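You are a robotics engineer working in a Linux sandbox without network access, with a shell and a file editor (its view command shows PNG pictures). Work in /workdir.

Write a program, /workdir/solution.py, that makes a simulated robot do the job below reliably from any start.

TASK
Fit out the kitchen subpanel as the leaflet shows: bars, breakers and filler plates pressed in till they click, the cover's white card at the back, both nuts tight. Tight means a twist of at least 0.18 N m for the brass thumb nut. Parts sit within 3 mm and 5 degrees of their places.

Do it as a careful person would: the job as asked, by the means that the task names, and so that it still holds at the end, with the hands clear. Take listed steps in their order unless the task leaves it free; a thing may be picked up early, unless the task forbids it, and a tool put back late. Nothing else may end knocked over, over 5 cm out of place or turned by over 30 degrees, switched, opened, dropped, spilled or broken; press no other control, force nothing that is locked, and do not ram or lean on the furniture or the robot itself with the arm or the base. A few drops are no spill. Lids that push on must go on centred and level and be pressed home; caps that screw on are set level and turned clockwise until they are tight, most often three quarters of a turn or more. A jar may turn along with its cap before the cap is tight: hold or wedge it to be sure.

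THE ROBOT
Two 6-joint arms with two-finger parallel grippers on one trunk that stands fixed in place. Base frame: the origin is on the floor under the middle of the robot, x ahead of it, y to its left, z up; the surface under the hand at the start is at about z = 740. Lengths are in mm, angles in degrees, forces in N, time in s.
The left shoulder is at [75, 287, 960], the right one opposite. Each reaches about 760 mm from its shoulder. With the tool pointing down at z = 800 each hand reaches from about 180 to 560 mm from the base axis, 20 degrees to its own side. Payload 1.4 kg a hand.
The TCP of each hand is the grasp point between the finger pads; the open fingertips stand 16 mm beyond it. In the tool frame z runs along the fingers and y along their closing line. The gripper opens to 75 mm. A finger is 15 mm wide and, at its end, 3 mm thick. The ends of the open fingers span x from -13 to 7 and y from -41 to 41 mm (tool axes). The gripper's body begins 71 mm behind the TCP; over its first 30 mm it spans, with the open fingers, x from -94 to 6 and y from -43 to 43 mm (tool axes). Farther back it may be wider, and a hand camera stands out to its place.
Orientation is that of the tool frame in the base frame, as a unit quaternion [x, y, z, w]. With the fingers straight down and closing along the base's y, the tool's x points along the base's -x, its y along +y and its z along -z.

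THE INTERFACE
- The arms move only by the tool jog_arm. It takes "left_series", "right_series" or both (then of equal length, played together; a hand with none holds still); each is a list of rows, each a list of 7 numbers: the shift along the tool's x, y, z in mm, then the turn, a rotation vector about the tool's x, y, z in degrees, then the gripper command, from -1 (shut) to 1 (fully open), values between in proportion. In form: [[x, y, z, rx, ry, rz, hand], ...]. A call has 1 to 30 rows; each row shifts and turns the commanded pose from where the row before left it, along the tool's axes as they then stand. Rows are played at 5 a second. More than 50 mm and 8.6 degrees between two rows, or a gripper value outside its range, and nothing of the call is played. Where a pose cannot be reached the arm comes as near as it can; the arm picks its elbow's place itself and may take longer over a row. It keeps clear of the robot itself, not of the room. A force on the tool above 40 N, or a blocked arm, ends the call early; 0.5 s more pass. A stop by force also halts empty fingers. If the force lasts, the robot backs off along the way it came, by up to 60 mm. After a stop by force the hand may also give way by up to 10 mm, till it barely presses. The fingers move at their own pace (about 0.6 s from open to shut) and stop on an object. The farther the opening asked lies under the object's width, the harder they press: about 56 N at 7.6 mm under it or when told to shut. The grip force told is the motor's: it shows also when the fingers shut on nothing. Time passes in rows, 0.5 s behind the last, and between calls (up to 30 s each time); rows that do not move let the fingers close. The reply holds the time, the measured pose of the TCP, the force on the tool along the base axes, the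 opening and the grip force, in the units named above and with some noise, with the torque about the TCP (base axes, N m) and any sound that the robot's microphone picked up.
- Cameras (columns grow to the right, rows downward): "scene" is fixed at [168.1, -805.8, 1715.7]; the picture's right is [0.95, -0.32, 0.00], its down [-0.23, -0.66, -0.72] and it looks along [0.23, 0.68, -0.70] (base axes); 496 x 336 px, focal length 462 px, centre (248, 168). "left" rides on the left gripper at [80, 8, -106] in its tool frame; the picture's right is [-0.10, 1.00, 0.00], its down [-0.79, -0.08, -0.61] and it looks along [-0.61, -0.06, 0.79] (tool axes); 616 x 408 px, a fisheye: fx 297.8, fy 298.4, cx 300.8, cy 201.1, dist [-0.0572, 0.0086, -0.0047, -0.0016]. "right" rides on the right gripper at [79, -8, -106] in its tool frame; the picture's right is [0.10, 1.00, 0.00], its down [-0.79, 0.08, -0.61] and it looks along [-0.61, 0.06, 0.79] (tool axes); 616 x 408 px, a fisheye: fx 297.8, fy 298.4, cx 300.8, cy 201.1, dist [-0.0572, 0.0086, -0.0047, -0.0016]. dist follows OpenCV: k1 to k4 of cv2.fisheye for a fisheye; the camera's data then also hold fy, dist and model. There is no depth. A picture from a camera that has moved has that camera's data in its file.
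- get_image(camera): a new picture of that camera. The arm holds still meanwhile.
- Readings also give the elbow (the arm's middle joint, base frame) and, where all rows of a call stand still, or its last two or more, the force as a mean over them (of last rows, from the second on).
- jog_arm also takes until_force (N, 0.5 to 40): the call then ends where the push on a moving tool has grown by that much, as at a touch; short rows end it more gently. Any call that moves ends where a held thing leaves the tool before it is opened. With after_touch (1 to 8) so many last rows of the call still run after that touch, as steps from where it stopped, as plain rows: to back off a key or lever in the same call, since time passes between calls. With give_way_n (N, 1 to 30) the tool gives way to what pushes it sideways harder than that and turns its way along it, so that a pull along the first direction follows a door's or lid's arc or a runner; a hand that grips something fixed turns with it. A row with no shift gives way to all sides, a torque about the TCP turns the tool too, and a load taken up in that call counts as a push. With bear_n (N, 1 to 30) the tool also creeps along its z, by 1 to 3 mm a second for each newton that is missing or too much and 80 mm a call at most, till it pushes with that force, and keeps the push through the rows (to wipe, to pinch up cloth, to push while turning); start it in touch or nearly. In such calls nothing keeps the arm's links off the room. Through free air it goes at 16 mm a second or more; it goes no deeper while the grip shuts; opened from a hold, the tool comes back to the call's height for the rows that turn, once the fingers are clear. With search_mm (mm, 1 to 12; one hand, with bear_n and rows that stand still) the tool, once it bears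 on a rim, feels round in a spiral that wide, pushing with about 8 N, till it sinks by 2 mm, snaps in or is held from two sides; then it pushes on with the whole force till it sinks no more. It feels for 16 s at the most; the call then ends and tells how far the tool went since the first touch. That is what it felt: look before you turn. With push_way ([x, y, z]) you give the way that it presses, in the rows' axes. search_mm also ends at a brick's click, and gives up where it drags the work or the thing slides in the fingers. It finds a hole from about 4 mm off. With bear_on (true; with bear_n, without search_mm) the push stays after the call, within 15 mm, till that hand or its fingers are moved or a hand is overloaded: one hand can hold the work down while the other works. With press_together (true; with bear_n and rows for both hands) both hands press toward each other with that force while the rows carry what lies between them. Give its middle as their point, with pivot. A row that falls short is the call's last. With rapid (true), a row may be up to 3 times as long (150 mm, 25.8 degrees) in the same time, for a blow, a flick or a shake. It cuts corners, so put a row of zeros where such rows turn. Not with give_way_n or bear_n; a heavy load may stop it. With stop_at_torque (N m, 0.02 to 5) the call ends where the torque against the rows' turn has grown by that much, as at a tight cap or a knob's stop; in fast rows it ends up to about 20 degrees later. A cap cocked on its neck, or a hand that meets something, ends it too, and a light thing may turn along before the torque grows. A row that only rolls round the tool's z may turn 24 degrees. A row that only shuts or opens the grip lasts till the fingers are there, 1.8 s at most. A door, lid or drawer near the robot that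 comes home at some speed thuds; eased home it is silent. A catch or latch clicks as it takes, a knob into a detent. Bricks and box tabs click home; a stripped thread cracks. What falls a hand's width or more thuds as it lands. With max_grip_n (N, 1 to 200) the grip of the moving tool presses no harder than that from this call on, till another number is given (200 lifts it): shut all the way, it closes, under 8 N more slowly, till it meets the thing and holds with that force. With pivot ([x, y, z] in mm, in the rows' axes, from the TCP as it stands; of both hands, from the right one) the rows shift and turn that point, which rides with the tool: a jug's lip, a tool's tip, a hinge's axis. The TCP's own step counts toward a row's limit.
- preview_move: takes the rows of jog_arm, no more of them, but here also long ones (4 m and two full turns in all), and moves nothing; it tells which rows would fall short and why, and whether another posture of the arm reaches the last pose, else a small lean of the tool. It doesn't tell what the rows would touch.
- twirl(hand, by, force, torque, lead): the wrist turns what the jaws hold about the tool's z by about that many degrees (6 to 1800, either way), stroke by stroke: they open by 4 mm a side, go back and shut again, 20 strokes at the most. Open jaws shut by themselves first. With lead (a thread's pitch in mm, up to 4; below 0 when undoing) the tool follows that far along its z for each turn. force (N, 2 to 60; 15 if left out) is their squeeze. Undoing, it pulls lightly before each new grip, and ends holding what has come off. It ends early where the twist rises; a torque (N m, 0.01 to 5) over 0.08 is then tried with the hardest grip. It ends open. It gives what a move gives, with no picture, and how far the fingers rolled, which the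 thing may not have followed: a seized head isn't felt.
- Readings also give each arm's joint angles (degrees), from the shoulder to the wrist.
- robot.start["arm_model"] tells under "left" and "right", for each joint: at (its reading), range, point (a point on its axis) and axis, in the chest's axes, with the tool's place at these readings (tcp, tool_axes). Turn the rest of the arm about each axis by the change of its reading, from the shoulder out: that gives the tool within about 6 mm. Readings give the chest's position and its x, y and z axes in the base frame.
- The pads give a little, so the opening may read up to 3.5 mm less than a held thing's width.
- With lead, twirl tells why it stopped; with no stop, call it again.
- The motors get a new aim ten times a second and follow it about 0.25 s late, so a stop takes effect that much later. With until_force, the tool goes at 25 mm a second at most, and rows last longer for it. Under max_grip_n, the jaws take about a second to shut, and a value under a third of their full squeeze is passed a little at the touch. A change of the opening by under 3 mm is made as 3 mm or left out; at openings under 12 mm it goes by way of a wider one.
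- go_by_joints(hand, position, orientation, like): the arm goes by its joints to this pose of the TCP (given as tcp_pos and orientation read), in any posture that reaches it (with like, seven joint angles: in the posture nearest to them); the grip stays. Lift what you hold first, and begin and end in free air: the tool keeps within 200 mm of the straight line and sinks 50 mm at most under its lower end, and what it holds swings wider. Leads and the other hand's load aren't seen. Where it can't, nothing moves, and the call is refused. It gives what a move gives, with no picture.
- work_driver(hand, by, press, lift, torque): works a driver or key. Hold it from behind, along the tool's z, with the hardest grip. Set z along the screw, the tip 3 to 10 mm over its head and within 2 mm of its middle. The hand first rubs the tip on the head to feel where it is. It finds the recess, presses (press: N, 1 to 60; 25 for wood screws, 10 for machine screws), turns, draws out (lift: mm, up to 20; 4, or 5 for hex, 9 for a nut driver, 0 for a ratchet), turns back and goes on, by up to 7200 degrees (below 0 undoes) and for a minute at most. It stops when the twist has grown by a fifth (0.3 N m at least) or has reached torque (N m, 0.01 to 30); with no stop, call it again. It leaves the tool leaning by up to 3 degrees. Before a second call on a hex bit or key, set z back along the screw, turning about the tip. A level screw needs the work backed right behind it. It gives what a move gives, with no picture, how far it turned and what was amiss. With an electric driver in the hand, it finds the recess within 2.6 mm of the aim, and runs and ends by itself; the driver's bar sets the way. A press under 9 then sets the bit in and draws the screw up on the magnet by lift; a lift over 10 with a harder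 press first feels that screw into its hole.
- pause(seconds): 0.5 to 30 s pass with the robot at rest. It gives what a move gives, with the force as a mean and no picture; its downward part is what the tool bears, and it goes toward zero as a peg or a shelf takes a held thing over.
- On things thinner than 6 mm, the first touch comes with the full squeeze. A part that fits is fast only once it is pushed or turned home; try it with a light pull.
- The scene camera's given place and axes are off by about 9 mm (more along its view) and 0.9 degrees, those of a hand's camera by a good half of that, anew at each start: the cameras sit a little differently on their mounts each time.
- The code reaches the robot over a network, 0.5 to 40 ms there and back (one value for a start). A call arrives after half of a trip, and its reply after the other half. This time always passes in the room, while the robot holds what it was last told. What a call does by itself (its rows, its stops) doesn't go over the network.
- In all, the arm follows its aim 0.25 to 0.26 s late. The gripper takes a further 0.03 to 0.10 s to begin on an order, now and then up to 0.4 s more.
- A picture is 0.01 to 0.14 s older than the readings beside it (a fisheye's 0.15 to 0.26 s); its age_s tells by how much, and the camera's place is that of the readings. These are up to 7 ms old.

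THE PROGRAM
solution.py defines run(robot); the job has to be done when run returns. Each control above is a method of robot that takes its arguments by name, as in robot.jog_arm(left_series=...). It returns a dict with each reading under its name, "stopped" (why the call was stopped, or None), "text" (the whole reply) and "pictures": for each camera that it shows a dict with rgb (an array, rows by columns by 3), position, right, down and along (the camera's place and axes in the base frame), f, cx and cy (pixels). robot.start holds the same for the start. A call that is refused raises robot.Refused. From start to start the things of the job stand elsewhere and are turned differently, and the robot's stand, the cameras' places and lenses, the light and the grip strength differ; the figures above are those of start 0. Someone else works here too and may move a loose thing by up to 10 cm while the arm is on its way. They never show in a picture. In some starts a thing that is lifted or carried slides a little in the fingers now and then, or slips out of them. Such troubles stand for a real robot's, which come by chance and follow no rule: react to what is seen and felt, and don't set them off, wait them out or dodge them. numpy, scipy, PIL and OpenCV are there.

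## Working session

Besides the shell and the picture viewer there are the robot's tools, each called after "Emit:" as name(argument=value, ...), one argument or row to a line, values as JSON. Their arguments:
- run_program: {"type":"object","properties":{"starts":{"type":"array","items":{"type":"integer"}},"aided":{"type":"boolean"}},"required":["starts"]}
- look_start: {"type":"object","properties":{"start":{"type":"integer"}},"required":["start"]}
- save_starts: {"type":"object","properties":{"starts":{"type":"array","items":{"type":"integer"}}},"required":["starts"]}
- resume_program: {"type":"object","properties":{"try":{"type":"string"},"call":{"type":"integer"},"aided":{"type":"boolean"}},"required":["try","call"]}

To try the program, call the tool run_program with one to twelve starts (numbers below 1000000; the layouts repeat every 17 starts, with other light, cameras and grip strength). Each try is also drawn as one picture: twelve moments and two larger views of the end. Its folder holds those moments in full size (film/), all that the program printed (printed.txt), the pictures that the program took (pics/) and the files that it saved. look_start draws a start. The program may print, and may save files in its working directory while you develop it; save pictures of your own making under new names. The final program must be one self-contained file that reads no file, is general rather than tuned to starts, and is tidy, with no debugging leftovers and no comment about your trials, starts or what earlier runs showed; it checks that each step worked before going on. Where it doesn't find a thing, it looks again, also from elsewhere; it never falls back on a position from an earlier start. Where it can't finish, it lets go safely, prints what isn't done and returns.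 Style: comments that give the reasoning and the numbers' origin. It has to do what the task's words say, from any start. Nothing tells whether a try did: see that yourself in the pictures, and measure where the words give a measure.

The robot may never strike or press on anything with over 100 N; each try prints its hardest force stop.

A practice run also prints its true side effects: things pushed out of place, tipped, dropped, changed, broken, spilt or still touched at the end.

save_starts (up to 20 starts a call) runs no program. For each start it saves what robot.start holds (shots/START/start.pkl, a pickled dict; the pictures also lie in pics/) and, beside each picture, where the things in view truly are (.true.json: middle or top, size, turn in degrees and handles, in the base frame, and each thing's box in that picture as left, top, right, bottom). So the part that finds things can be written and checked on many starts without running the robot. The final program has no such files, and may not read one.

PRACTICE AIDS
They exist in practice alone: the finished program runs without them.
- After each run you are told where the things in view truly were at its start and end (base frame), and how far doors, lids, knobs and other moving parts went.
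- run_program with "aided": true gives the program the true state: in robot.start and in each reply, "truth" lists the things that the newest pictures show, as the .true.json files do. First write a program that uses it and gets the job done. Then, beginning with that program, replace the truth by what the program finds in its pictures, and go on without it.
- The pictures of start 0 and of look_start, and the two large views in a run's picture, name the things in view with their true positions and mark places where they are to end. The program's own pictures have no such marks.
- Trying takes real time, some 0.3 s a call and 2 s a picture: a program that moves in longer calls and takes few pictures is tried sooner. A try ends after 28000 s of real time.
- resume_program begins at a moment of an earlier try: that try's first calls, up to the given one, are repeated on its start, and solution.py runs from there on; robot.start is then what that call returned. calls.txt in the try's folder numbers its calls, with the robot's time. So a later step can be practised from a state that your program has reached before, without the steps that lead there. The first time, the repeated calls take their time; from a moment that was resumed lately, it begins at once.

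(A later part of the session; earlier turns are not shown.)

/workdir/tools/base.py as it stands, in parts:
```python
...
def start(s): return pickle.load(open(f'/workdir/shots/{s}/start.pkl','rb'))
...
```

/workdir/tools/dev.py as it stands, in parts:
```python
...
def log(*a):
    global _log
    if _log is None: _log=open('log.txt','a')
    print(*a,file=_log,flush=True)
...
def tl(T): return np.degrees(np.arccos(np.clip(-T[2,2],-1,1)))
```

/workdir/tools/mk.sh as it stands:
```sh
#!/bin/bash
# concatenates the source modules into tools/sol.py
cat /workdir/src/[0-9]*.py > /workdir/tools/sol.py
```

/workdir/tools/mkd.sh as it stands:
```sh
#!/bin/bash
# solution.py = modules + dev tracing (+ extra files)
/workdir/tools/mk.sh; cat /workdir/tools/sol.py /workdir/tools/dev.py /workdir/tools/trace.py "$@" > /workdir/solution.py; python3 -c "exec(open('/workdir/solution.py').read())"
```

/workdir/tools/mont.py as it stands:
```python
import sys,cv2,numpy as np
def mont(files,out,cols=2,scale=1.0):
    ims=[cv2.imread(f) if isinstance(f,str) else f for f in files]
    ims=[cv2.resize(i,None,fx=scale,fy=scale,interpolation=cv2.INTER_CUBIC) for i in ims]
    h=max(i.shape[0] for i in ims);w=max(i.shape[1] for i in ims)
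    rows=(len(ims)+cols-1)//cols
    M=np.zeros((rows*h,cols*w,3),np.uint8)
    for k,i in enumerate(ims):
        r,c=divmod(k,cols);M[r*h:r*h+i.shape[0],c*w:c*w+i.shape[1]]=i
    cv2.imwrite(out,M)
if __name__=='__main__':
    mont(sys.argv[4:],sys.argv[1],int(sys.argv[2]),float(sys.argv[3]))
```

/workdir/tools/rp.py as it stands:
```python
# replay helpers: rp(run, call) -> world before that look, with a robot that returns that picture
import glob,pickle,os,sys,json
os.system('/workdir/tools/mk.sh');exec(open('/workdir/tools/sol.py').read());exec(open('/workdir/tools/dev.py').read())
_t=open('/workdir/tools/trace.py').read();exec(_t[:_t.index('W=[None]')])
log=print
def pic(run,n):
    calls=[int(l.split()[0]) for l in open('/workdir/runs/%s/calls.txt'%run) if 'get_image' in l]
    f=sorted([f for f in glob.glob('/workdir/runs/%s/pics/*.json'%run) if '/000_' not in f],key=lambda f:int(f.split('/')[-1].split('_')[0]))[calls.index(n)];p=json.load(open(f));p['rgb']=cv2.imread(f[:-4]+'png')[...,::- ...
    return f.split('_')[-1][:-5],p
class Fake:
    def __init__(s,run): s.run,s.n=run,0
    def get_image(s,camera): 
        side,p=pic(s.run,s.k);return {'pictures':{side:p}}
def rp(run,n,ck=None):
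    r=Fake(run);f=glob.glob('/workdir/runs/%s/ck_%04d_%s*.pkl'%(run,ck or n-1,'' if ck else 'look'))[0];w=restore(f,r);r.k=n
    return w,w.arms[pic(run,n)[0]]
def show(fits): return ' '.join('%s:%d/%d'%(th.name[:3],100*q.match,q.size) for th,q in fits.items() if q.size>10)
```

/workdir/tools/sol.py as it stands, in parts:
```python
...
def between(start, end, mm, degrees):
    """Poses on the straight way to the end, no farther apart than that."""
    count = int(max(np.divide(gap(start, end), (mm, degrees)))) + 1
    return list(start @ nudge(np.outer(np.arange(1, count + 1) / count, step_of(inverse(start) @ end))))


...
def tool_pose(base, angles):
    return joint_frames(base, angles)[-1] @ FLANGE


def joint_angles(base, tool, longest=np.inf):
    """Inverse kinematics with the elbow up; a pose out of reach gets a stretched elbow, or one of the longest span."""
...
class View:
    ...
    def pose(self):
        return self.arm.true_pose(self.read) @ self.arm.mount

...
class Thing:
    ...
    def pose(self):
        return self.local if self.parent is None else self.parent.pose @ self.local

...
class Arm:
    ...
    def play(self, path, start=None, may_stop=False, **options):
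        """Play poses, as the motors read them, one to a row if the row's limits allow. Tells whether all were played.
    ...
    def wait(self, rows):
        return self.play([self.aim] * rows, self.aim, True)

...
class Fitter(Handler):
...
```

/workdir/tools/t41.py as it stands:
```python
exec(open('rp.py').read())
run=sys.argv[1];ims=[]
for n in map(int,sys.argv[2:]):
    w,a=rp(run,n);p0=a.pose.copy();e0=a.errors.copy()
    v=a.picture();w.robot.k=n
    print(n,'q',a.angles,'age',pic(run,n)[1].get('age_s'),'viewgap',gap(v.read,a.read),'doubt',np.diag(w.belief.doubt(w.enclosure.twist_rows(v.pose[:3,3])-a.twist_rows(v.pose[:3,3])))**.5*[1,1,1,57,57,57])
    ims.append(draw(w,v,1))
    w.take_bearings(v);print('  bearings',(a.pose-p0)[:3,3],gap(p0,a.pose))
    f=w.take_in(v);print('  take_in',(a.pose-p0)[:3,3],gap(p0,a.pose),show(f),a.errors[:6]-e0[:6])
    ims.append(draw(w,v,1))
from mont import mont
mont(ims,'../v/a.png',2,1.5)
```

View /workdir/v/a.png

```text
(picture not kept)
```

```bash
cd /workdir/runs/027_start0 && grep -v "^    look" log.txt | awk '/INSTALL cover/{f=1} f' | cut -c1-170 | grep -v -E "turned True" | head -120
```

```text
INSTALL cover [350 t575 c160] 690MB
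  plan 0.2s cover [521. 498. 752.] yaw90 tilt0 left fam2 tilt30>30 skew0 [537. 518. 740.] up1.0
  take [350 t575 c161]
    down [ 0.3  0.2 -1.   0.  -0.3 -0.1] [ 0. -1. -0.]
  took True w20.8/21.2 [-0.5  0.5 -0.5 -3.  -2.6  0.4]
  plan 0.0s cover [514. 502. 835.] yaw91 tilt4 left fam-1 tilt27>28 skew0 [521. 496. 740.] up1.0
  set_down [360 t592 c163]
 SETBACK [372 t612 c166] the hand didn't get down
  plan 0.0s cover [526. 499. 757.] yaw-160 tilt1 left fam-1 tilt28>27 skew0 [515. 498. 740.] up1.0
  set_down [372 t612 c166]
    down [-0.9 -3.  -0.7  0.5 -0.3 -0.5] [ 2. -0.  0.]
  lies cover [518. 500. 753.] yaw-161 tilt0 [-3.4 -0.9  0.1 -0.1  0.1  0.7]
  plan 0.0s cover [518. 500. 753.] yaw-161 tilt0 left fam3 tilt10>10 skew0 FINAL
  take [387 t630 c168]
    down [ 0.5  0.3  0.5  0.2 -0.2 -0.1] [-0. -0.  1.]
  took True w20.5/21.2 [-0.3 -0.7 -1.   5.2  1.4 -0.8]
  plan 0.0s cover [496. 492. 823.] yaw-161 tilt11 left fam-1 tilt11>12 skew0 FINAL
  insert [396 t644 c170] tilt12
    press 0 moved [-0.4  1.   0.3] [ 0. -1. -3.] False
INSTALL nut [410 t667 c177] 690MB
  plan 3.2s nut [677.  32. 748.] yaw-27 tilt2 left fam10 tilt47>50 skew14 FINAL
  take [410 t667 c181]
 SETBACK [414 t678 c182] the nut isn't where it was
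 RECOVER [414 t678 c182] ['cover', 'nut']
   choose False nut [677.  32. 748.] yaw-26 tilt0
   choose False nut [677.  32. 748.] yaw-26 tilt0
   choose False nut [677.  32. 748.] yaw-26 tilt0
  plan 3.5s nut [677.  32. 748.] yaw-26 tilt0 left fam9 tilt52>40 skew16 FINAL
  take [427 t705 c191]
    RETAKE
 SETBACK [433 t718 c193] the nut isn't where it was
 RECOVER [433 t718 c193] ['nut']
  plan 3.0s nut [678.  31. 748.] yaw-24 tilt0 left fam9 tilt52>40 skew16 FINAL
  take [440 t730 c197]
      ! 449 stopped in row 2 (left hand): the force on the tool passed its limit at 40 N (the readings are from after the stop); the commanded pose is now the measured on
 SETBACK [449 t745 c199] stopped in row 2 (left hand): the force on the tool passed its limit at 40 N (the readings are from after the stop); the commanded pose is now th
  plan 2.9s nut [679.  31. 748.] yaw-25 tilt0 left fam10 tilt47>50 skew14 FINAL
  take [449 t745 c202]
 SETBACK [458 t760 c204] the hand didn't get down
FAILED nut
INSTALL nut [458 t760 c204] 690MB
  plan 2.8s nut [678.  32. 748.] yaw-23 tilt0 left fam8 tilt49>50 skew19 FINAL
  take [458 t760 c207]
    RETAKE
      ! 470 stopped in row 1 (left hand): the force on the tool passed its limit at 40 N (the readings are from after the stop); the commanded pose is now the measured on
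 SETBACK [470 t776 c209] stopped in row 1 (left hand): the force on the tool passed its limit at 40 N (the readings are from after the stop); the commanded pose is now th
  plan 2.4s nut [680.  30. 748.] yaw-22 tilt0 left fam9 tilt52>40 skew16 FINAL
  take [470 t776 c211]
    down [-0.4  0.5 -0.2 -0.2 -0.2  0.2] [-1.  1.  0.]
  took True w24.7/25.2 [ 2.2 -0.   0.3 -0.9 11.6 -0.6]
  plan 0.6s nut [672.  38. 852.] yaw-9 tilt4 left fam-1 tilt52>51 skew0 FINAL
  insert [482 t793 c214] tilt51
    press 0 moved [0.9 0.4 0.7] [-0. -0.  1.] False
    press 0 moved [ 0.7 -0.5  1.1] [-2.  2. -0.] False
    press 0 moved [0.6 0.2 0.6] [-1.  0. -0.] False
    follow nut
    press 0 moved [ 0.7 -0.6  2.3] [-1.  0. -0.] False
    press 0 moved [0.4 0.2 0.8] [ 1. -1. -1.] False
    press 0 moved [-0.4 -0.8  1.5] [-1.  1. -0.] False
 SETBACK [536 t851 c227] it doesn't go home
  plan 1.2s nut [514.  44. 832.] yaw55 tilt1 left fam-1 tilt53>53 skew0 [502.  73. 797.] up1.0
  set_down [536 t851 c228]
    down [-0.9 -0.5 -1.   0.2 -0.1  0. ] [ 2. -1. -0.]
  lies nut [502.  73. 806.] yaw69 tilt1 [ 0.6  0.7  1.4  0.5  1.2 -1.3]
  plan 0.6s nut [502.  73. 806.] yaw69 tilt1 left fam10 tilt9>10 skew0 FINAL
  take [549 t866 c231]
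    down [-0.2 -0.3  0.2  0.2 -0.1  0. ] [-1.  0.  1.]
  took True w25.1/25.2 [ 0.4 -0.3 -0.2 -0.1 -0.2 -0. ]
  plan 0.6s nut [503.  77. 848.] yaw70 tilt2 left fam-1 tilt8>10 skew0 FINAL
  insert [558 t881 c235] tilt10
    press 0 moved [ 0.1 -0.4  0.6] [-3.  3. -1.] False
  stroke left 23 tilt20 z23.0
      ! 578 stopped in row 2 (left hand): the force on the tool passed its limit at 40 N (the readings are from after the stop); the commanded pose is now the measured on
    RETAKE
 SETBACK [579 t909 c242] the cover isn't where it was
 RECOVER [579 t909 c242] ['cover', 'leaflet']
  stroke left 23 tilt20 z23.0
      ! 591 stopped in row 1 (left hand): the force on the tool passed its limit at 40 N (the readings are from after the stop); the commanded pose is now the measured on
    RETAKE
 SETBACK [592 t930 c246] the cover isn't where it was
FAILED nut
INSTALL nut [592 t930 c246] 690MB
 RECOVER [592 t930 c246] ['cover', 'leaflet']
  plan 1.1s nut [ 569. -245.  757.] yaw135 tilt3 right fam11 tilt50>50 skew0 FINAL
  take [599 t945 c249]
    down [-0.4  0.3 -0.3  0.2 -0.  -0.3] [-0. -0.  0.]
  took True w24.7/25.2 [-0.7  0.1  0.5  0.1  2.1 -0.1]
  plan 1.0s nut [ 566. -249.  853.] yaw136 tilt2 right fam-1 tilt50>52 skew0 FINAL
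  insert [609 t961 c252] tilt52
    press 0 moved [0.4 0.3 0.7] [-2. -3. -2.] False
  stroke left 28 tilt20 z19.7
    down [ 1.1 -0.4 -0.6 -0.1 -0.1 -0. ] [-0.  1.  0.]
      ! 688 stopped in row 22 (left hand): the torque grew by the amount asked; the commanded pose is now the measured one 
    turned False h1.4 left 55 off [ 0.8  3.9 -2.3] [-1.  0.  0.] Tz0.04 24.8
      ! 693 stopped in row 3 (left hand): the torque grew by the amount asked; the commanded pose is now the measured one 
    turned False h0.9 left 158 off [-1.1  7.8 -0.3] [-0. -1.  1.] Tz0.06 24.8
INSTALL nut [695 t1173 c263] 690MB
 SURVEY [695 t1173 c263]
 surveyed [725 t1233 c266] [] [(array([ 0.4,  1.9, -2.3,  5.5,  1. , -3.4]), array([-0.3, -0.9])), (array([ 0.9,  0.2, -0.2, -1.2, -1.7, -0.7]), array([-0. , -0.9]))]
 SETBACK [725 t1233 c266] no way to bring it to its place
 SURVEY [725 t1233 c266]
 surveyed [755 t1292 c268] [] [(array([ 0.4,  1.9, -2.3,  5.5,  1. , -3.4]), array([-0.3, -0.9])), (array([ 0.9,  0.2, -0.2, -1.2, -1.7, -0.7]), array([-0. , -0.9]))]
 SETBACK [755 t1292 c268] no way to bring it to its place
 SURVEY [755 t1292 c268]
 surveyed [785 t1351 c271] [] [(array([ 0.4,  1.9, -2.3,  5.5,  1. , -3.4]), array([-0.3, -0.9])), (array([ 0.9,  0.2, -0.2, -1.2, -1.7, -0.7]), array([-0. , -0.9]))]
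 SETBACK [785 t1351 c271] no way to bring it to its place
 SURVEY [785 t1351 c271]
 surveyed [815 t1410 c274] [] [(array([ 0.4,  1.9, -2.3,  5.5,  1. , -3.4]), array([-0.3, -0.9])), (array([ 0.9,  0.2, -0.2, -1.2, -1.7, -0.7]), array([-0. , -0.9]))]
 SETBACK [815 t1410 c274] no way to bring it to its place
 SURVEY [815 t1410 c274]
 surveyed [845 t1469 c276] [] [(array([ 0.4,  1.9, -2.3,  5.5,  1. , -3.4]), array([-0.3, -0.9])), (array([ 0.9,  0.2, -0.2, -1.2, -1.7, -0.7]), array([-0. , -0.9]))]
 SETBACK [845 t1469 c276] no way to bring it to its place
 SURVEY [845 t1469 c276]
 surveyed [875 t1528 c279] [] [(array([ 0.4,  1.9, -2.3,  5.5,  1. , -3.4]), array([-0.3, -0.9])), (array([ 0.9,  0.2, -0.2, -1.2, -1.7, -0.7]), array([-0. , -0.9]))]
 SETBACK [875 t1528 c279] no way to bring it to its place
 SURVEY [875 t1528 c279]
 surveyed [905 t1587 c281] [] [(array([ 0.4,  1.9, -2.3,  5.5,  1. , -3.4]), array([-0.3, -0.9])), (array([ 0.9,  0.2, -0.2, -1.2, -1.7, -0.7]), array([-0. , -0.9]))]
 SETBACK [905 t1587 c281] no way to bring it to its place
FAILED nut
END [906 t1591 c282] [(array([ 0.4,  1.9, -2.3,  5.5,  1. , -3.4]), array([-0.3, -0.9])), (array([ 0.9,  0.2, -0.2, -1.2, -1.7, -0.7]), array([-0. , -0.9]))]
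```

```bash
cd /workdir/runs/027_start0 && awk '/INSTALL nut/{f=1} f' log.txt | grep -E "look (41[0-4]|4[2-7][0-9]|5[6-9][0-9])" | cut -c1-120; cd ../../tools; cat > t43.py <<'EOF'
exec(open('rp.py').read())
run=sys.argv[1]
for f in sorted(glob.glob('../runs/%s/ck_*_look.pkl'%run)):
    n=int(f.split('ck_')[1][:4])+1
    if int(sys.argv[2])<=n<=int(sys.argv[3]):
        w,a=rp(run,n);print(n,a.side[0],'q',a.angles.round(),'lag',joint_angles(a.base,a.aim)-a.angles,'tcp',a.pose[:3,3].round(),'tilt%.0f'%tl(a.pose),'off',a.errors[:4])
EOF
python3 t43.py 027_start0 410 480;python3 t43.py 027_start0 570 592; cd ../runs/027_start0; python3 ../../tools/mont.py ../../v/a.png 3 0.5 o0412.jpg o0414.jpg o0433.jpg o0446.jpg o0579.jpg film/06*
```

```text
    look 412 l d2.7/0.4 cov:46/23 enc:87/56 
    look 414 l d6.5/1.3 cov:22/55 enc:61/121 car:41/159 nut:20/49 nut:36/18 
    look 421 l d1.0/0.2 enc:54/17 
    look 423 l d2.7/0.3  
    look 425 l d0.7/0.1 enc:52/17 
    look 427 l d1.6/0.2  
    look 429 l d2.3/0.3 enc:71/33 
    look 433 l d6.1/2.2 enc:53/107 car:41/164 nut:22/39 nut:34/20 
    look 436 l d1.3/0.4  
    look 438 l d2.2/0.3 enc:52/17 
    look 440 l d1.3/0.4  
    look 442 l d1.7/0.3  
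    look 444 l d5.0/0.9 enc:10/92 car:35/184 
    look 446 l d3.6/0.6 enc:10/56 car:31/186 fil:49/17 
    look 452 l d4.0/0.1 enc:86/66 
    look 454 l d2.0/0.2 cov:42/41 enc:68/108 
    look 462 l d1.9/0.7 enc:81/88 
    look 464 l d2.9/0.2 cov:41/60 enc:73/106 nut:42/47 
    look 468 l d4.0/0.8 enc:14/116 car:28/162 fil:31/26 fil:46/19 
    look 473 l d1.2/0.1  
    look 475 l d2.0/0.5 fil:45/15 
    look 560 l d2.7/0.4 nut:53/36 hand[-0.3  0.   0.5  0.4  0.5 -0. ] rel[ 1.5 -0.  57.6 -0.   0.5  0. ] F[-4.  4. -2.] 
    look 562 l d2.2/0.1 nut:43/34 hand[ 0.3 -0.1 -0.2 -0.  -0.3  0. ] rel[ 1.8  0.2 29.4  0.2 -0.2 -0. ] F[ 2. -2. -2.] 
    look 564 l d0.7/0.1 nut:46/34 hand[ 0.   0.3 -0.1  0.   0.1  0. ] rel[-0.4 -1.1 29.2 -0.3  0.   0.4] F[ 1.  1. -0.] 
    look 566 l d0.9/0.2 nut:42/34 hand[-0.1 -0.1 -0.3 -0.1 -0.2 -0. ] rel[-0.3  0.8 22.5  0.1 -0.2 -0.2] F[ 1. -1. -0.] 
    look 568 l d1.6/0.1 nut:50/36 hand[-1.4  0.2 -0.5 -0.   0.2 -0. ] rel[-0.8  0.7  6.4 -0.2 -0.4 -0.1] F[ 2. -2.  4.] 
    look 573 l d1.8/0.3  
    look 575 l d2.4/0.4 enc:81/21 yel:41/61 
    look 579 l d37.8/2.9 cov:14/394 enc:13/26 lea:26/267 blu:8/65 gre:8/37 blu:7/48 yel:6/50 red:5/32 red:14/39 bla:16/5
    look 582 l d1.7/0.4 car:47/129 
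    look 584 l d1.9/0.3 red:48/37 blu:49/35 
    look 586 l d0.7/0.1  
    look 588 l d5.6/1.1 enc:84/26 yel:43/63 
    look 592 l d28.3/2.0 car:43/48 cov:13/383 enc:13/25 lea:17/271 blu:5/72 gre:5/40 blu:6/52 yel:4/55 red:3/32 red:16/4
    look 595 l d1.9/0.4 car:47/127 
    look 597 l d1.5/0.2  
    look 599 l d0.6/0.1  
410 l q [-35.  45. -24. -32.  12.  40.] lag [ 0.1 -0.3  0.2 -0.1 -0.3  0. ] tcp [435.  51. 867.] tilt15 off [ 0.3  0.9 -1.1  4.9]
412 l q [-20.  64. -52. -62. -22. -37.] lag [ 0.   0.8  0.2 -0.3 -0.8  0. ] tcp [665.  42. 877.] tilt48 off [ 0.3  1.  -1.1  4.9]
414 l q [-20.  76. -53. -72. -23. -36.] lag [ 0.1 -0.5  0.9 -0.3  0.1  0.2] tcp [673.  37. 780.] tilt47 off [ 0.3  1.1 -1.1  5. ]
417 l q [-20.  32. -15. -22.  -1. -56.] lag [-0.1 -0.7  2.1 -1.6  0.2 -0.4] tcp [444. 203. 925.] tilt0 off [ 0.3  1.1 -1.2  5.1]
419 l q [-19.  32. -13. -23.  -1.   3.] lag [ 0.1  0.3 -0.7 -0.  -0.2  0.5] tcp [407. 178. 919.] tilt1 off [ 0.3  1.  -1.2  5. ]
421 l q [-19.  32. -13. -24.  -1.  63.] lag [ 0.1 -0.1  0.  -0.1 -0.1 -0.5] tcp [418. 137. 919.] tilt0 off [ 0.3  1.  -1.2  5. ]
423 l q [-24.  50. -35. -49.  -1. -56.] lag [-0.2  0.3 -0.   0.  -0.2 -0.4] tcp [599. 106. 892.] tilt28 off [ 0.3  1.1 -1.2  5. ]
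425 l q [-24.  52. -36. -48.  -1.   3.] lag [ 0.3 -0.4 -0.   0.4 -0.3  0.4] tcp [568.  77. 877.] tilt27 off [ 0.4  1.1 -1.2  5. ]
427 l q [-23.  51. -35. -49.  -2.  63.] lag [ 0.1 -0.2  0.6 -0.6  0.   0. ] tcp [570.  39. 891.] tilt27 off [ 0.3  1.1 -1.3  5. ]
429 l q [-18.  66. -51. -66. -32. -28.] lag [ 0.   0.9 -1.2  0.7 -0.1 -0.3] tcp [662.  41. 865.] tilt53 off [ 0.3  1.1 -1.3  5. ]
431 l q [-18.  80. -57. -73. -32. -28.] lag [ 0.1 -0.8  0.9 -0.5  0.   0. ] tcp [675.  36. 775.] tilt52 off [ 0.3  1.2 -1.3  5. ]
436 l q [-24.  50. -35. -50.   0. -56.] lag [-0.4  0.3 -0.3  0.9  0.5  0.2] tcp [603. 109. 894.] tilt29 off [ 0.3  1.1 -1.2  5.1]
438 l q [-24.  51. -37. -48.  -1.   3.] lag [ 0.2 -0.   0.3 -0.5 -0.5 -0.1] tcp [567.  79. 881.] tilt27 off [ 0.4  1.2 -1.2  5. ]
440 l q [-23.  52. -35. -49.  -1.  63.] lag [ 0.2 -0.7  0.2 -0.2 -0.2  0. ] tcp [569.  39. 884.] tilt27 off [ 0.3  1.1 -1.2  5. ]
442 l q [-18.  66. -51. -67. -30. -27.] lag [ 0.   1.  -1.   0.2 -0.3 -0.2] tcp [664.  40. 868.] tilt52 off [ 0.3  1.2 -1.2  5. ]
444 l q [-18.  78. -54. -76. -30. -27.] lag [ 0.2 -0.7  0.8  0.1 -0.4 -0.3] tcp [677.  35. 776.] tilt53 off [ 0.3  1.2 -1.2  5. ]
446 l q [-18.  80. -57. -75. -30. -27.] lag [ 0.  -1.2  2.  -1.   0.2  0.1] tcp [678.  35. 774.] tilt52 off [ 0.3  1.2 -1.2  5. ]
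452 l q [-20.  66. -52. -62. -22. -34.] lag [-0.1 -0.6 -0.3 -0.2 -0.1 -0.5] tcp [658.  47. 857.] tilt46 off [ 0.3  1.2 -1.2  5. ]
454 l q [-20.  75. -52. -72. -23. -35.] lag [ 0.   0.5  0.5 -0.8 -0.1  0.2] tcp [672.  38. 787.] tilt47 off [ 0.4  1.2 -1.2  5.1]
462 l q [-19.  65. -51. -61. -30. -43.] lag [ 0.1  0.5 -0.5  0.1 -0.3 -0.5] tcp [656.  44. 869.] tilt49 off [ 0.4  1.3 -1.3  5. ]
464 l q [-19.  75. -51. -74. -26. -38.] lag [-0.3  0.5 -0.8  0.3 -0.   0.5] tcp [674.  41. 780.] tilt49 off [ 0.4  1.2 -1.3  5. ]
466 l q [-19.  78. -57. -70. -28. -41.] lag [ 0.1  1.1 -0.3  0.2 -0.3 -0.2] tcp [677.  37. 787.] tilt50 off [ 0.4  1.2 -1.3  5. ]
473 l q [-19.  67. -52. -67. -28. -25.] lag [ 0.2 -0.1 -0.5 -0.5 -0.1  0.1] tcp [663.  38. 858.] tilt51 off [ 0.4  1.2 -1.3  5. ]
475 l q [-18.  77. -53. -77. -28. -24.] lag [-0.2 -1.1  2.3 -1.  -0.  -0.1] tcp [679.  37. 781.] tilt53 off [ 0.4  1.2 -1.3  5. ]
573 l q [ -38.   57.  -44.  -22.    9. -100.] lag [ 0.   0.5  0.5  0.  -0.   0.1] tcp [519.  39. 873.] tilt11 off [ 0.5  2.  -2.3  5.3]
575 l q [-32.  60. -50. -17.  19.  88.] lag [ 0.3 -0.4 -0.3  0.1 -0.2  0.1] tcp [498.  45. 857.] tilt20 off [ 0.5  1.9 -2.3  5.3]
577 l q [-31.  67. -66. -17.  19.  89.] lag [ 0.   2.8 -2.4  8.4 -0.1 -0.1] tcp [541.  24. 871.] tilt22 off [ 0.5  2.  -2.4  5.4]
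582 l q [-21.  30. -12. -26.  -2. -56.] lag [-0.1  1.5 -0.7  1.5  0.6 -0.3] tcp [445. 193. 926.] tilt3 off [ 0.5  2.  -2.4  5.4]
584 l q [-19.  32. -14. -24.  -1.   3.] lag [-0.1  0.7 -0.4  0.   0.2  0.2] tcp [411. 176. 922.] tilt0 off [ 0.5  2.  -2.4  5.4]
586 l q [-19.  32. -13. -24.  -1.  62.] lag [-0.1 -0.2  0.1  0.1 -0.1  0.1] tcp [420. 138. 919.] tilt0 off [ 0.5  2.1 -2.5  5.4]
588 l q [-31.  59. -48. -18.  18.  88.] lag [-0.3  0.5 -1.8  1.   0.3  0.2] tcp [499.  52. 857.] tilt19 off [ 0.5  2.1 -2.5  5.4]
590 l q [-31.  68. -66. -19.  18.  89.] lag [-0.1  1.8 -2.1  9.7  0.1 -0.1] tcp [546.  22. 865.] tilt23 off [ 0.5  2.2 -2.4  5.5]
```

```bash
cd /workdir/tools && python3 t41.py 027_start0 575 577 414; sed -n 574,580p ../runs/027_start0/calls.txt
```

```text
575 q [-32.   60.2 -49.7 -16.8  18.8  88.5] age 0.251 viewgap (np.float64(0.34739543303910786), np.float64(0.14539309098077385)) doubt [0.8 0.8 0.9 0.2 0.2 0.2]
  bearings [-1.8  0.2 -1.1] (np.float64(2.0600138850587904), np.float64(0.42166931058368745))
  take_in [-2.2  0.2 -0.9] (np.float64(2.368115414032239), np.float64(0.4226230663123775)) car:87/73 cov:79/339 enc:81/21 lea:98/248 blu:86/68 gre:77/33 blu:62/47 yel:41/61 red:57/36 red:77/45 bla:72/80 nut:57/43 [-0.   0.1 -0.   0.1 -0.  -0. ]
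577 q [-31.4  67.3 -65.9 -17.3  18.7  88.5] age 0.247 viewgap (np.float64(1.0482997715989164), np.float64(0.3539118798678907)) doubt [0.6 0.5 0.9 0.1 0.2 0.1]
  bearings [-1.   0.  -2.3] (np.float64(2.559555471837777), np.float64(0.3497237229684828))
  take_in [ 0.6 -0.4 -1.8] (np.float64(1.9486693991492499), np.float64(0.22476741938607883)) car:9/56 cov:15/414 lea:10/286 enc:16/18 blu:9/66 gre:9/31 blu:6/44 yel:8/60 red:12/25 red:14/41 bla:13/52 nut:4/41 [-0.  0.  0.  0.  0.  0.]
414 q [-20.2  75.9 -52.8 -71.8 -23.4 -36.2] age 0.247 viewgap (np.float64(0.8518414886470845), np.float64(0.16944272198238494)) doubt [0.8 0.6 1.1 0.1 0.2 0.1]
  bearings [-3.5  0.5 -4.3] (np.float64(5.554241717310719), np.float64(0.9645467538763772))
  take_in [-4.9  1.  -4.2] (np.float64(6.520406845007595), np.float64(1.2555374999294313)) lea:73/170 cov:22/55 enc:61/121 car:41/159 nut:20/49 fil:50/18 fil:52/17 nut:36/18 [-0.   0.  -0.   0.  -0.   0.1]
574 905.8 s jog_arm
575 905.8 s get_image
576 907.7 s jog_arm
577 907.8 s get_image
578 909.1 s jog_arm
579 909.2 s get_image
580 911.4 s jog_arm
```

View /workdir/v/a.png

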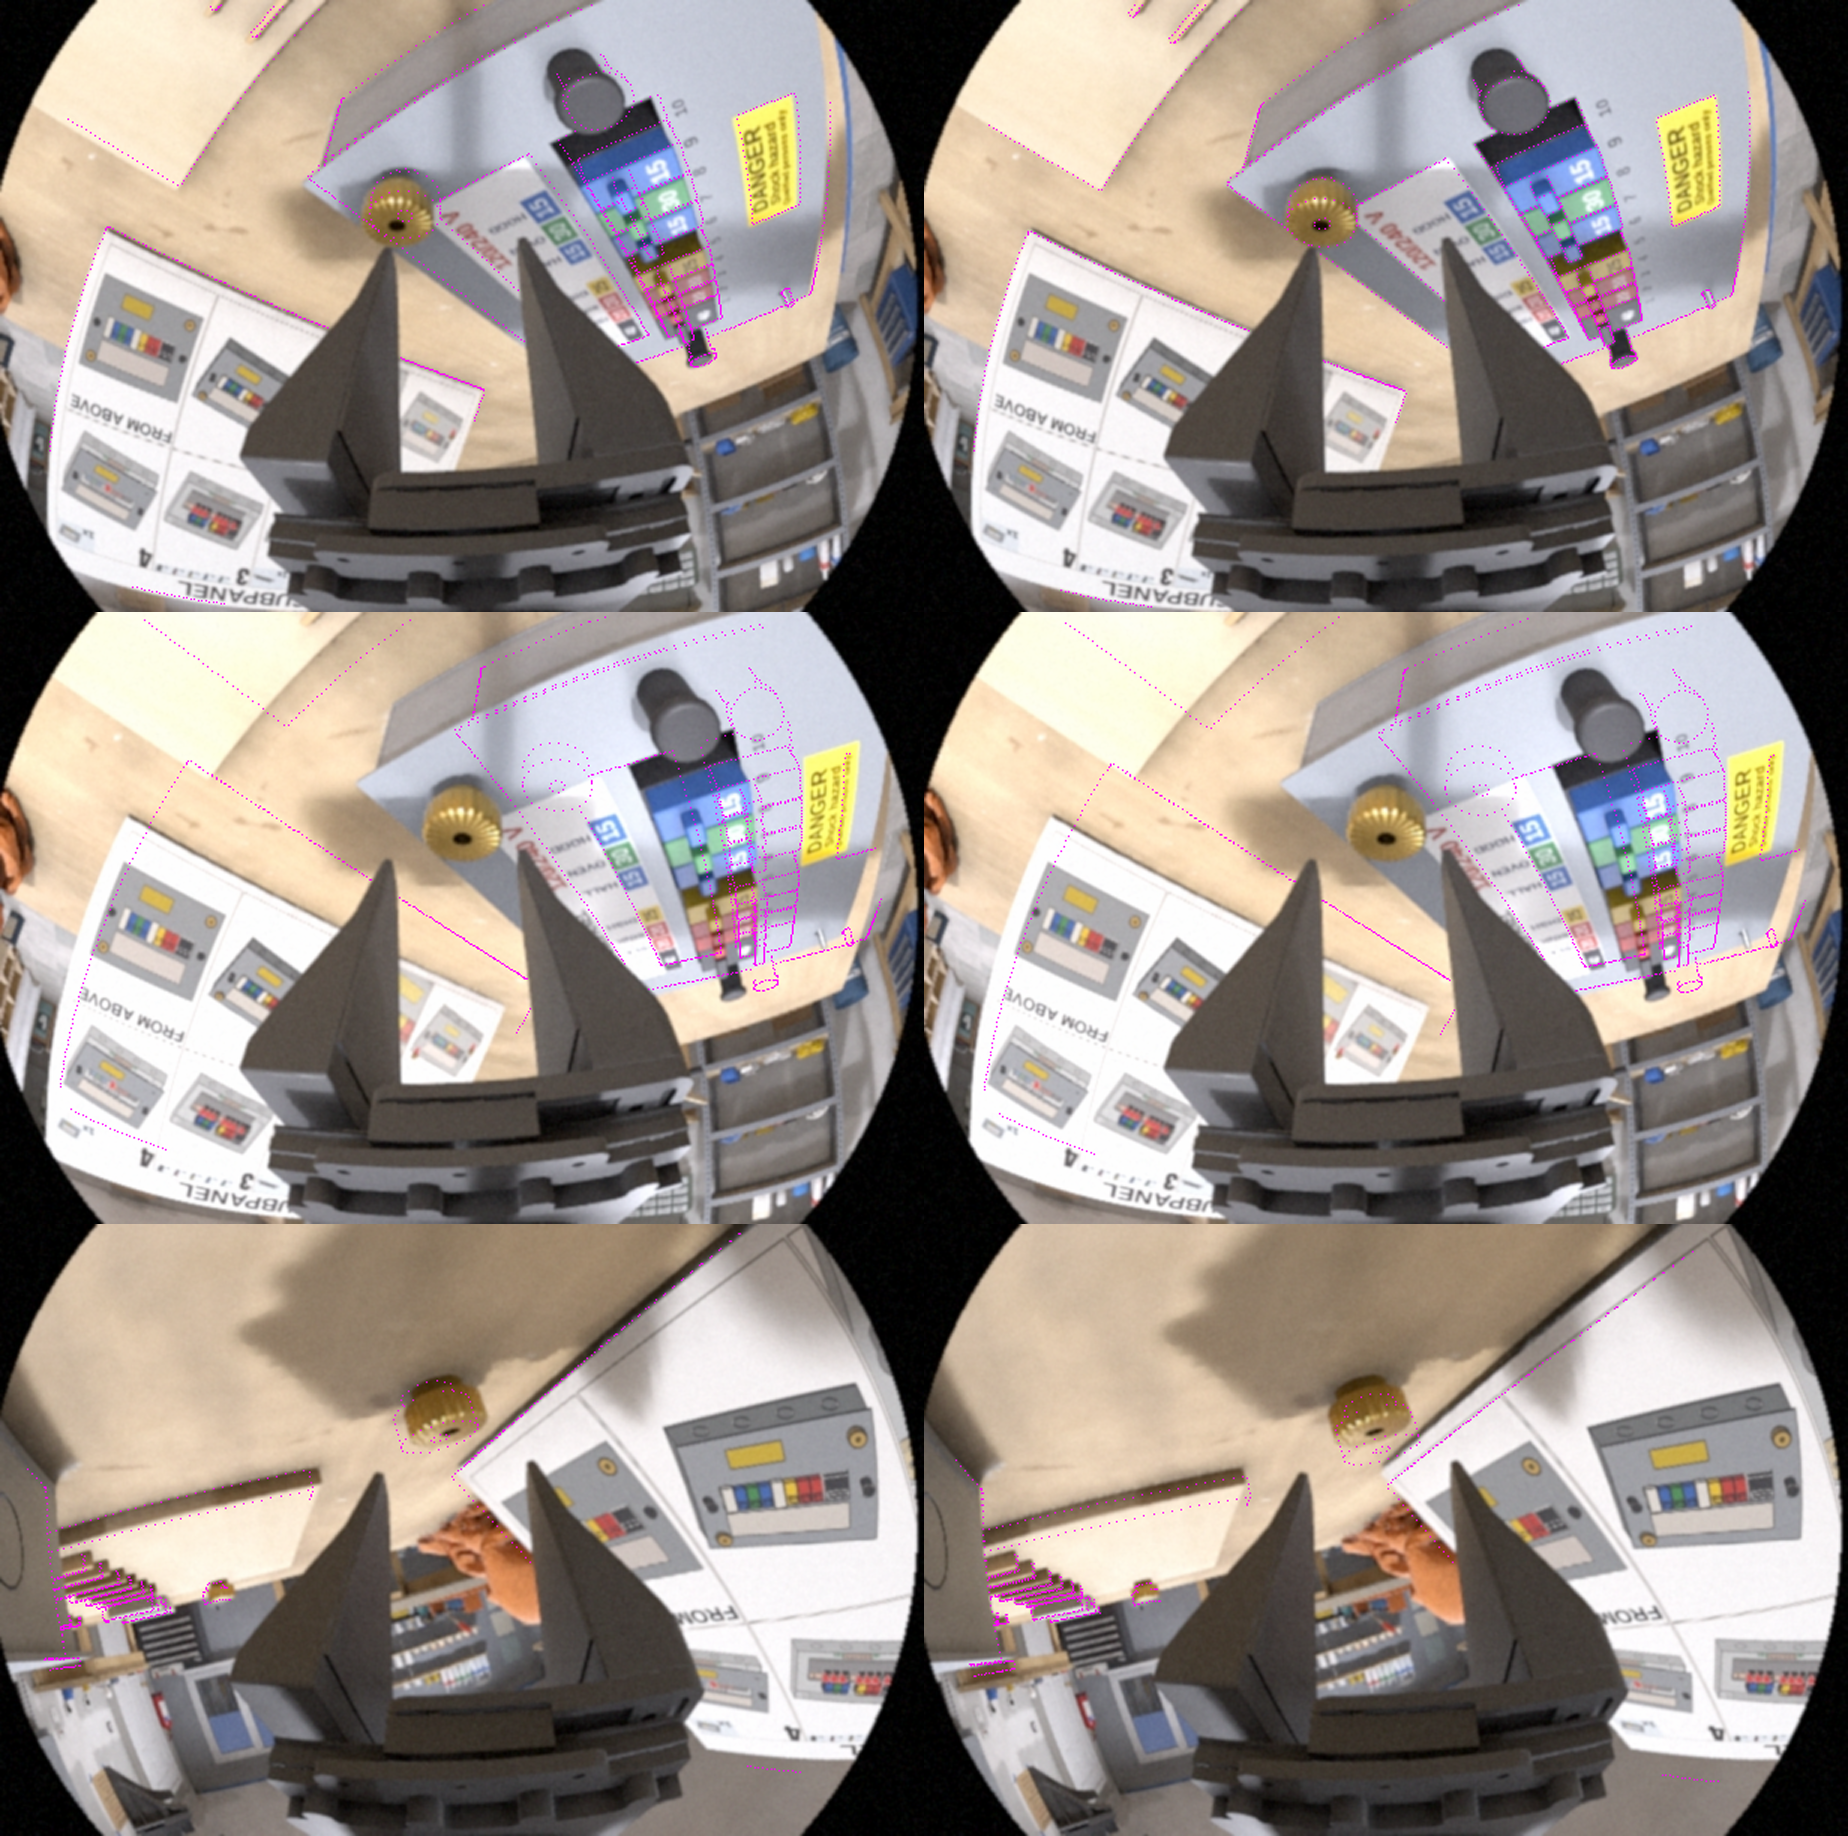

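```bash
cd /workdir/tools && cat > x12.py <<'EOF'

def _run(robot):
    w=Fitter(robot);arm=w.arms['left'];base=arm.base
    def J(): return np.array(robot.last['left_joint angles'])
    def rep(tag):
        r=robot.last;log('%-8s'%tag,'t%.1f'%r['t'],'J',J(),'ik',arm.angles,'aim-read',joint_angles(base,arm.aim)-arm.angles,'F',np.array(r['left_ft_force']),r['stopped'] or '')
    def go(q,mm=25,still=2):
        T=tool_pose(base,np.array(q,float));arm.play(between(arm.read,T,mm,7.6)+[T]*still,may_stop=True)
    log(robot.start['arm_model']['left'])
    for k,(a,b) in enumerate([((-32,60,-50,-17,19,88),(-31,70,-68.4,-9,19,88)),((-32,60,-50,-17,19,88),(-31,67,-63,-11,19,88)),((-32,60,-50,-17,19,88),(-31,64,-56,-15,19,88)),
              ((-32,52,-51,-11,22,88),(-32,67,-61,-16,21,87)),((-32,52,-50,-62,-22,-37),(-32,64,-53,-72,-23,-36)),((-32,52,-50,-62,-22,-37),(-32,68,-60,-72,-23,-36)),((-32,52,-50,-62,-22,-37),(-32,72,-68,-72,-23,-36)),
              ((-32,52,-50,-12,0,0),(-32,66,-68,-8,0,0)),((-32,52,-50,-30,0,0),(-32,68,-68,-30,0,0))]):
        log('--',a,b);go(a,still=5);rep('start');go(b);rep('end')
        for n in range(4): arm.wait(1);rep('wait')
    go((-32,30,-10,-30,0,0))
EOF
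./mkd.sh x12.py
```

```text
(no output)
```

Emit:
run_program(
  starts=[0],
  aided=true,
)

```text
start 0: the program ran to its end; ended at 68 s after 55 calls; force stops 4, the hardest at 40 N; side effects: none; picture: runs/028_start0/film.png
truly, at the start (base frame, mm): subpanel enclosure middle [463.0, 160.0, 775.0], turned -96.0 degrees; subpanel cover middle [539.0, 494.0, 753.0], turned 90.0 degrees; black double breaker middle [361.0, -59.0, 782.0], turned -7.0 degrees; red single breaker middle [448.0, -66.0, 782.0], turned 87.0 degrees; red single breaker middle [404.0, -184.0, 782.0], turned -91.0 degrees; yellow single breaker middle [515.0, -160.0, 782.0], turned -91.0 degrees; blue single breaker middle [405.0, -129.0, 782.0], turned -91.0 degrees; green single breaker middle [516.0, -107.0, 782.0], turned -91.0 degrees; blue single breaker middle [403.0, -239.0, 782.0], turned -91.0 degrees; white neutral bar middle [591.0, -107.0, 761.0], turned -91.0 degrees; green ground bar middle [628.0, -214.0, 761.0], turned -91.0 degrees; white filler plate middle [505.0, -207.0, 756.0], turned -91.0 degrees; white filler plate middle [504.0, -257.0, 756.0], turned -91.0 degrees; brass thumb nut middle [580.0, -249.0, 757.0], turned -91.0 degrees; brass thumb nut middle [691.0, 27.0, 748.0], turned -166.0 degrees; breaker carrier middle [500.0, -152.0, 748.0], turned -91.0 degrees
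truly, at the end (base frame, mm): subpanel enclosure middle [463.0, 160.0, 775.0], turned -96.0 degrees; subpanel cover middle [539.0, 494.0, 753.0], turned 90.0 degrees; black double breaker middle [361.0, -59.0, 782.0], turned -7.0 degrees; red single breaker middle [448.0, -66.0, 782.0], turned 87.0 degrees; red single breaker middle [404.0, -184.0, 782.0], turned -91.0 degrees; yellow single breaker middle [515.0, -160.0, 782.0], turned -91.0 degrees; blue single breaker middle [405.0, -129.0, 782.0], turned -91.0 degrees; green single breaker middle [516.0, -107.0, 782.0], turned -91.0 degrees; blue single breaker middle [403.0, -239.0, 782.0], turned -91.0 degrees; white neutral bar middle [591.0, -107.0, 761.0], turned -91.0 degrees; green ground bar middle [628.0, -214.0, 761.0], turned -91.0 degrees; white filler plate middle [505.0, -207.0, 756.0], turned -91.0 degrees; white filler plate middle [504.0, -257.0, 756.0], turned -91.0 degrees; brass thumb nut middle [580.0, -249.0, 757.0], turned -91.0 degrees; brass thumb nut middle [691.0, 27.0, 748.0], turned -166.0 degrees; breaker carrier middle [500.0, -152.0, 748.0], turned -91.0 degrees
```

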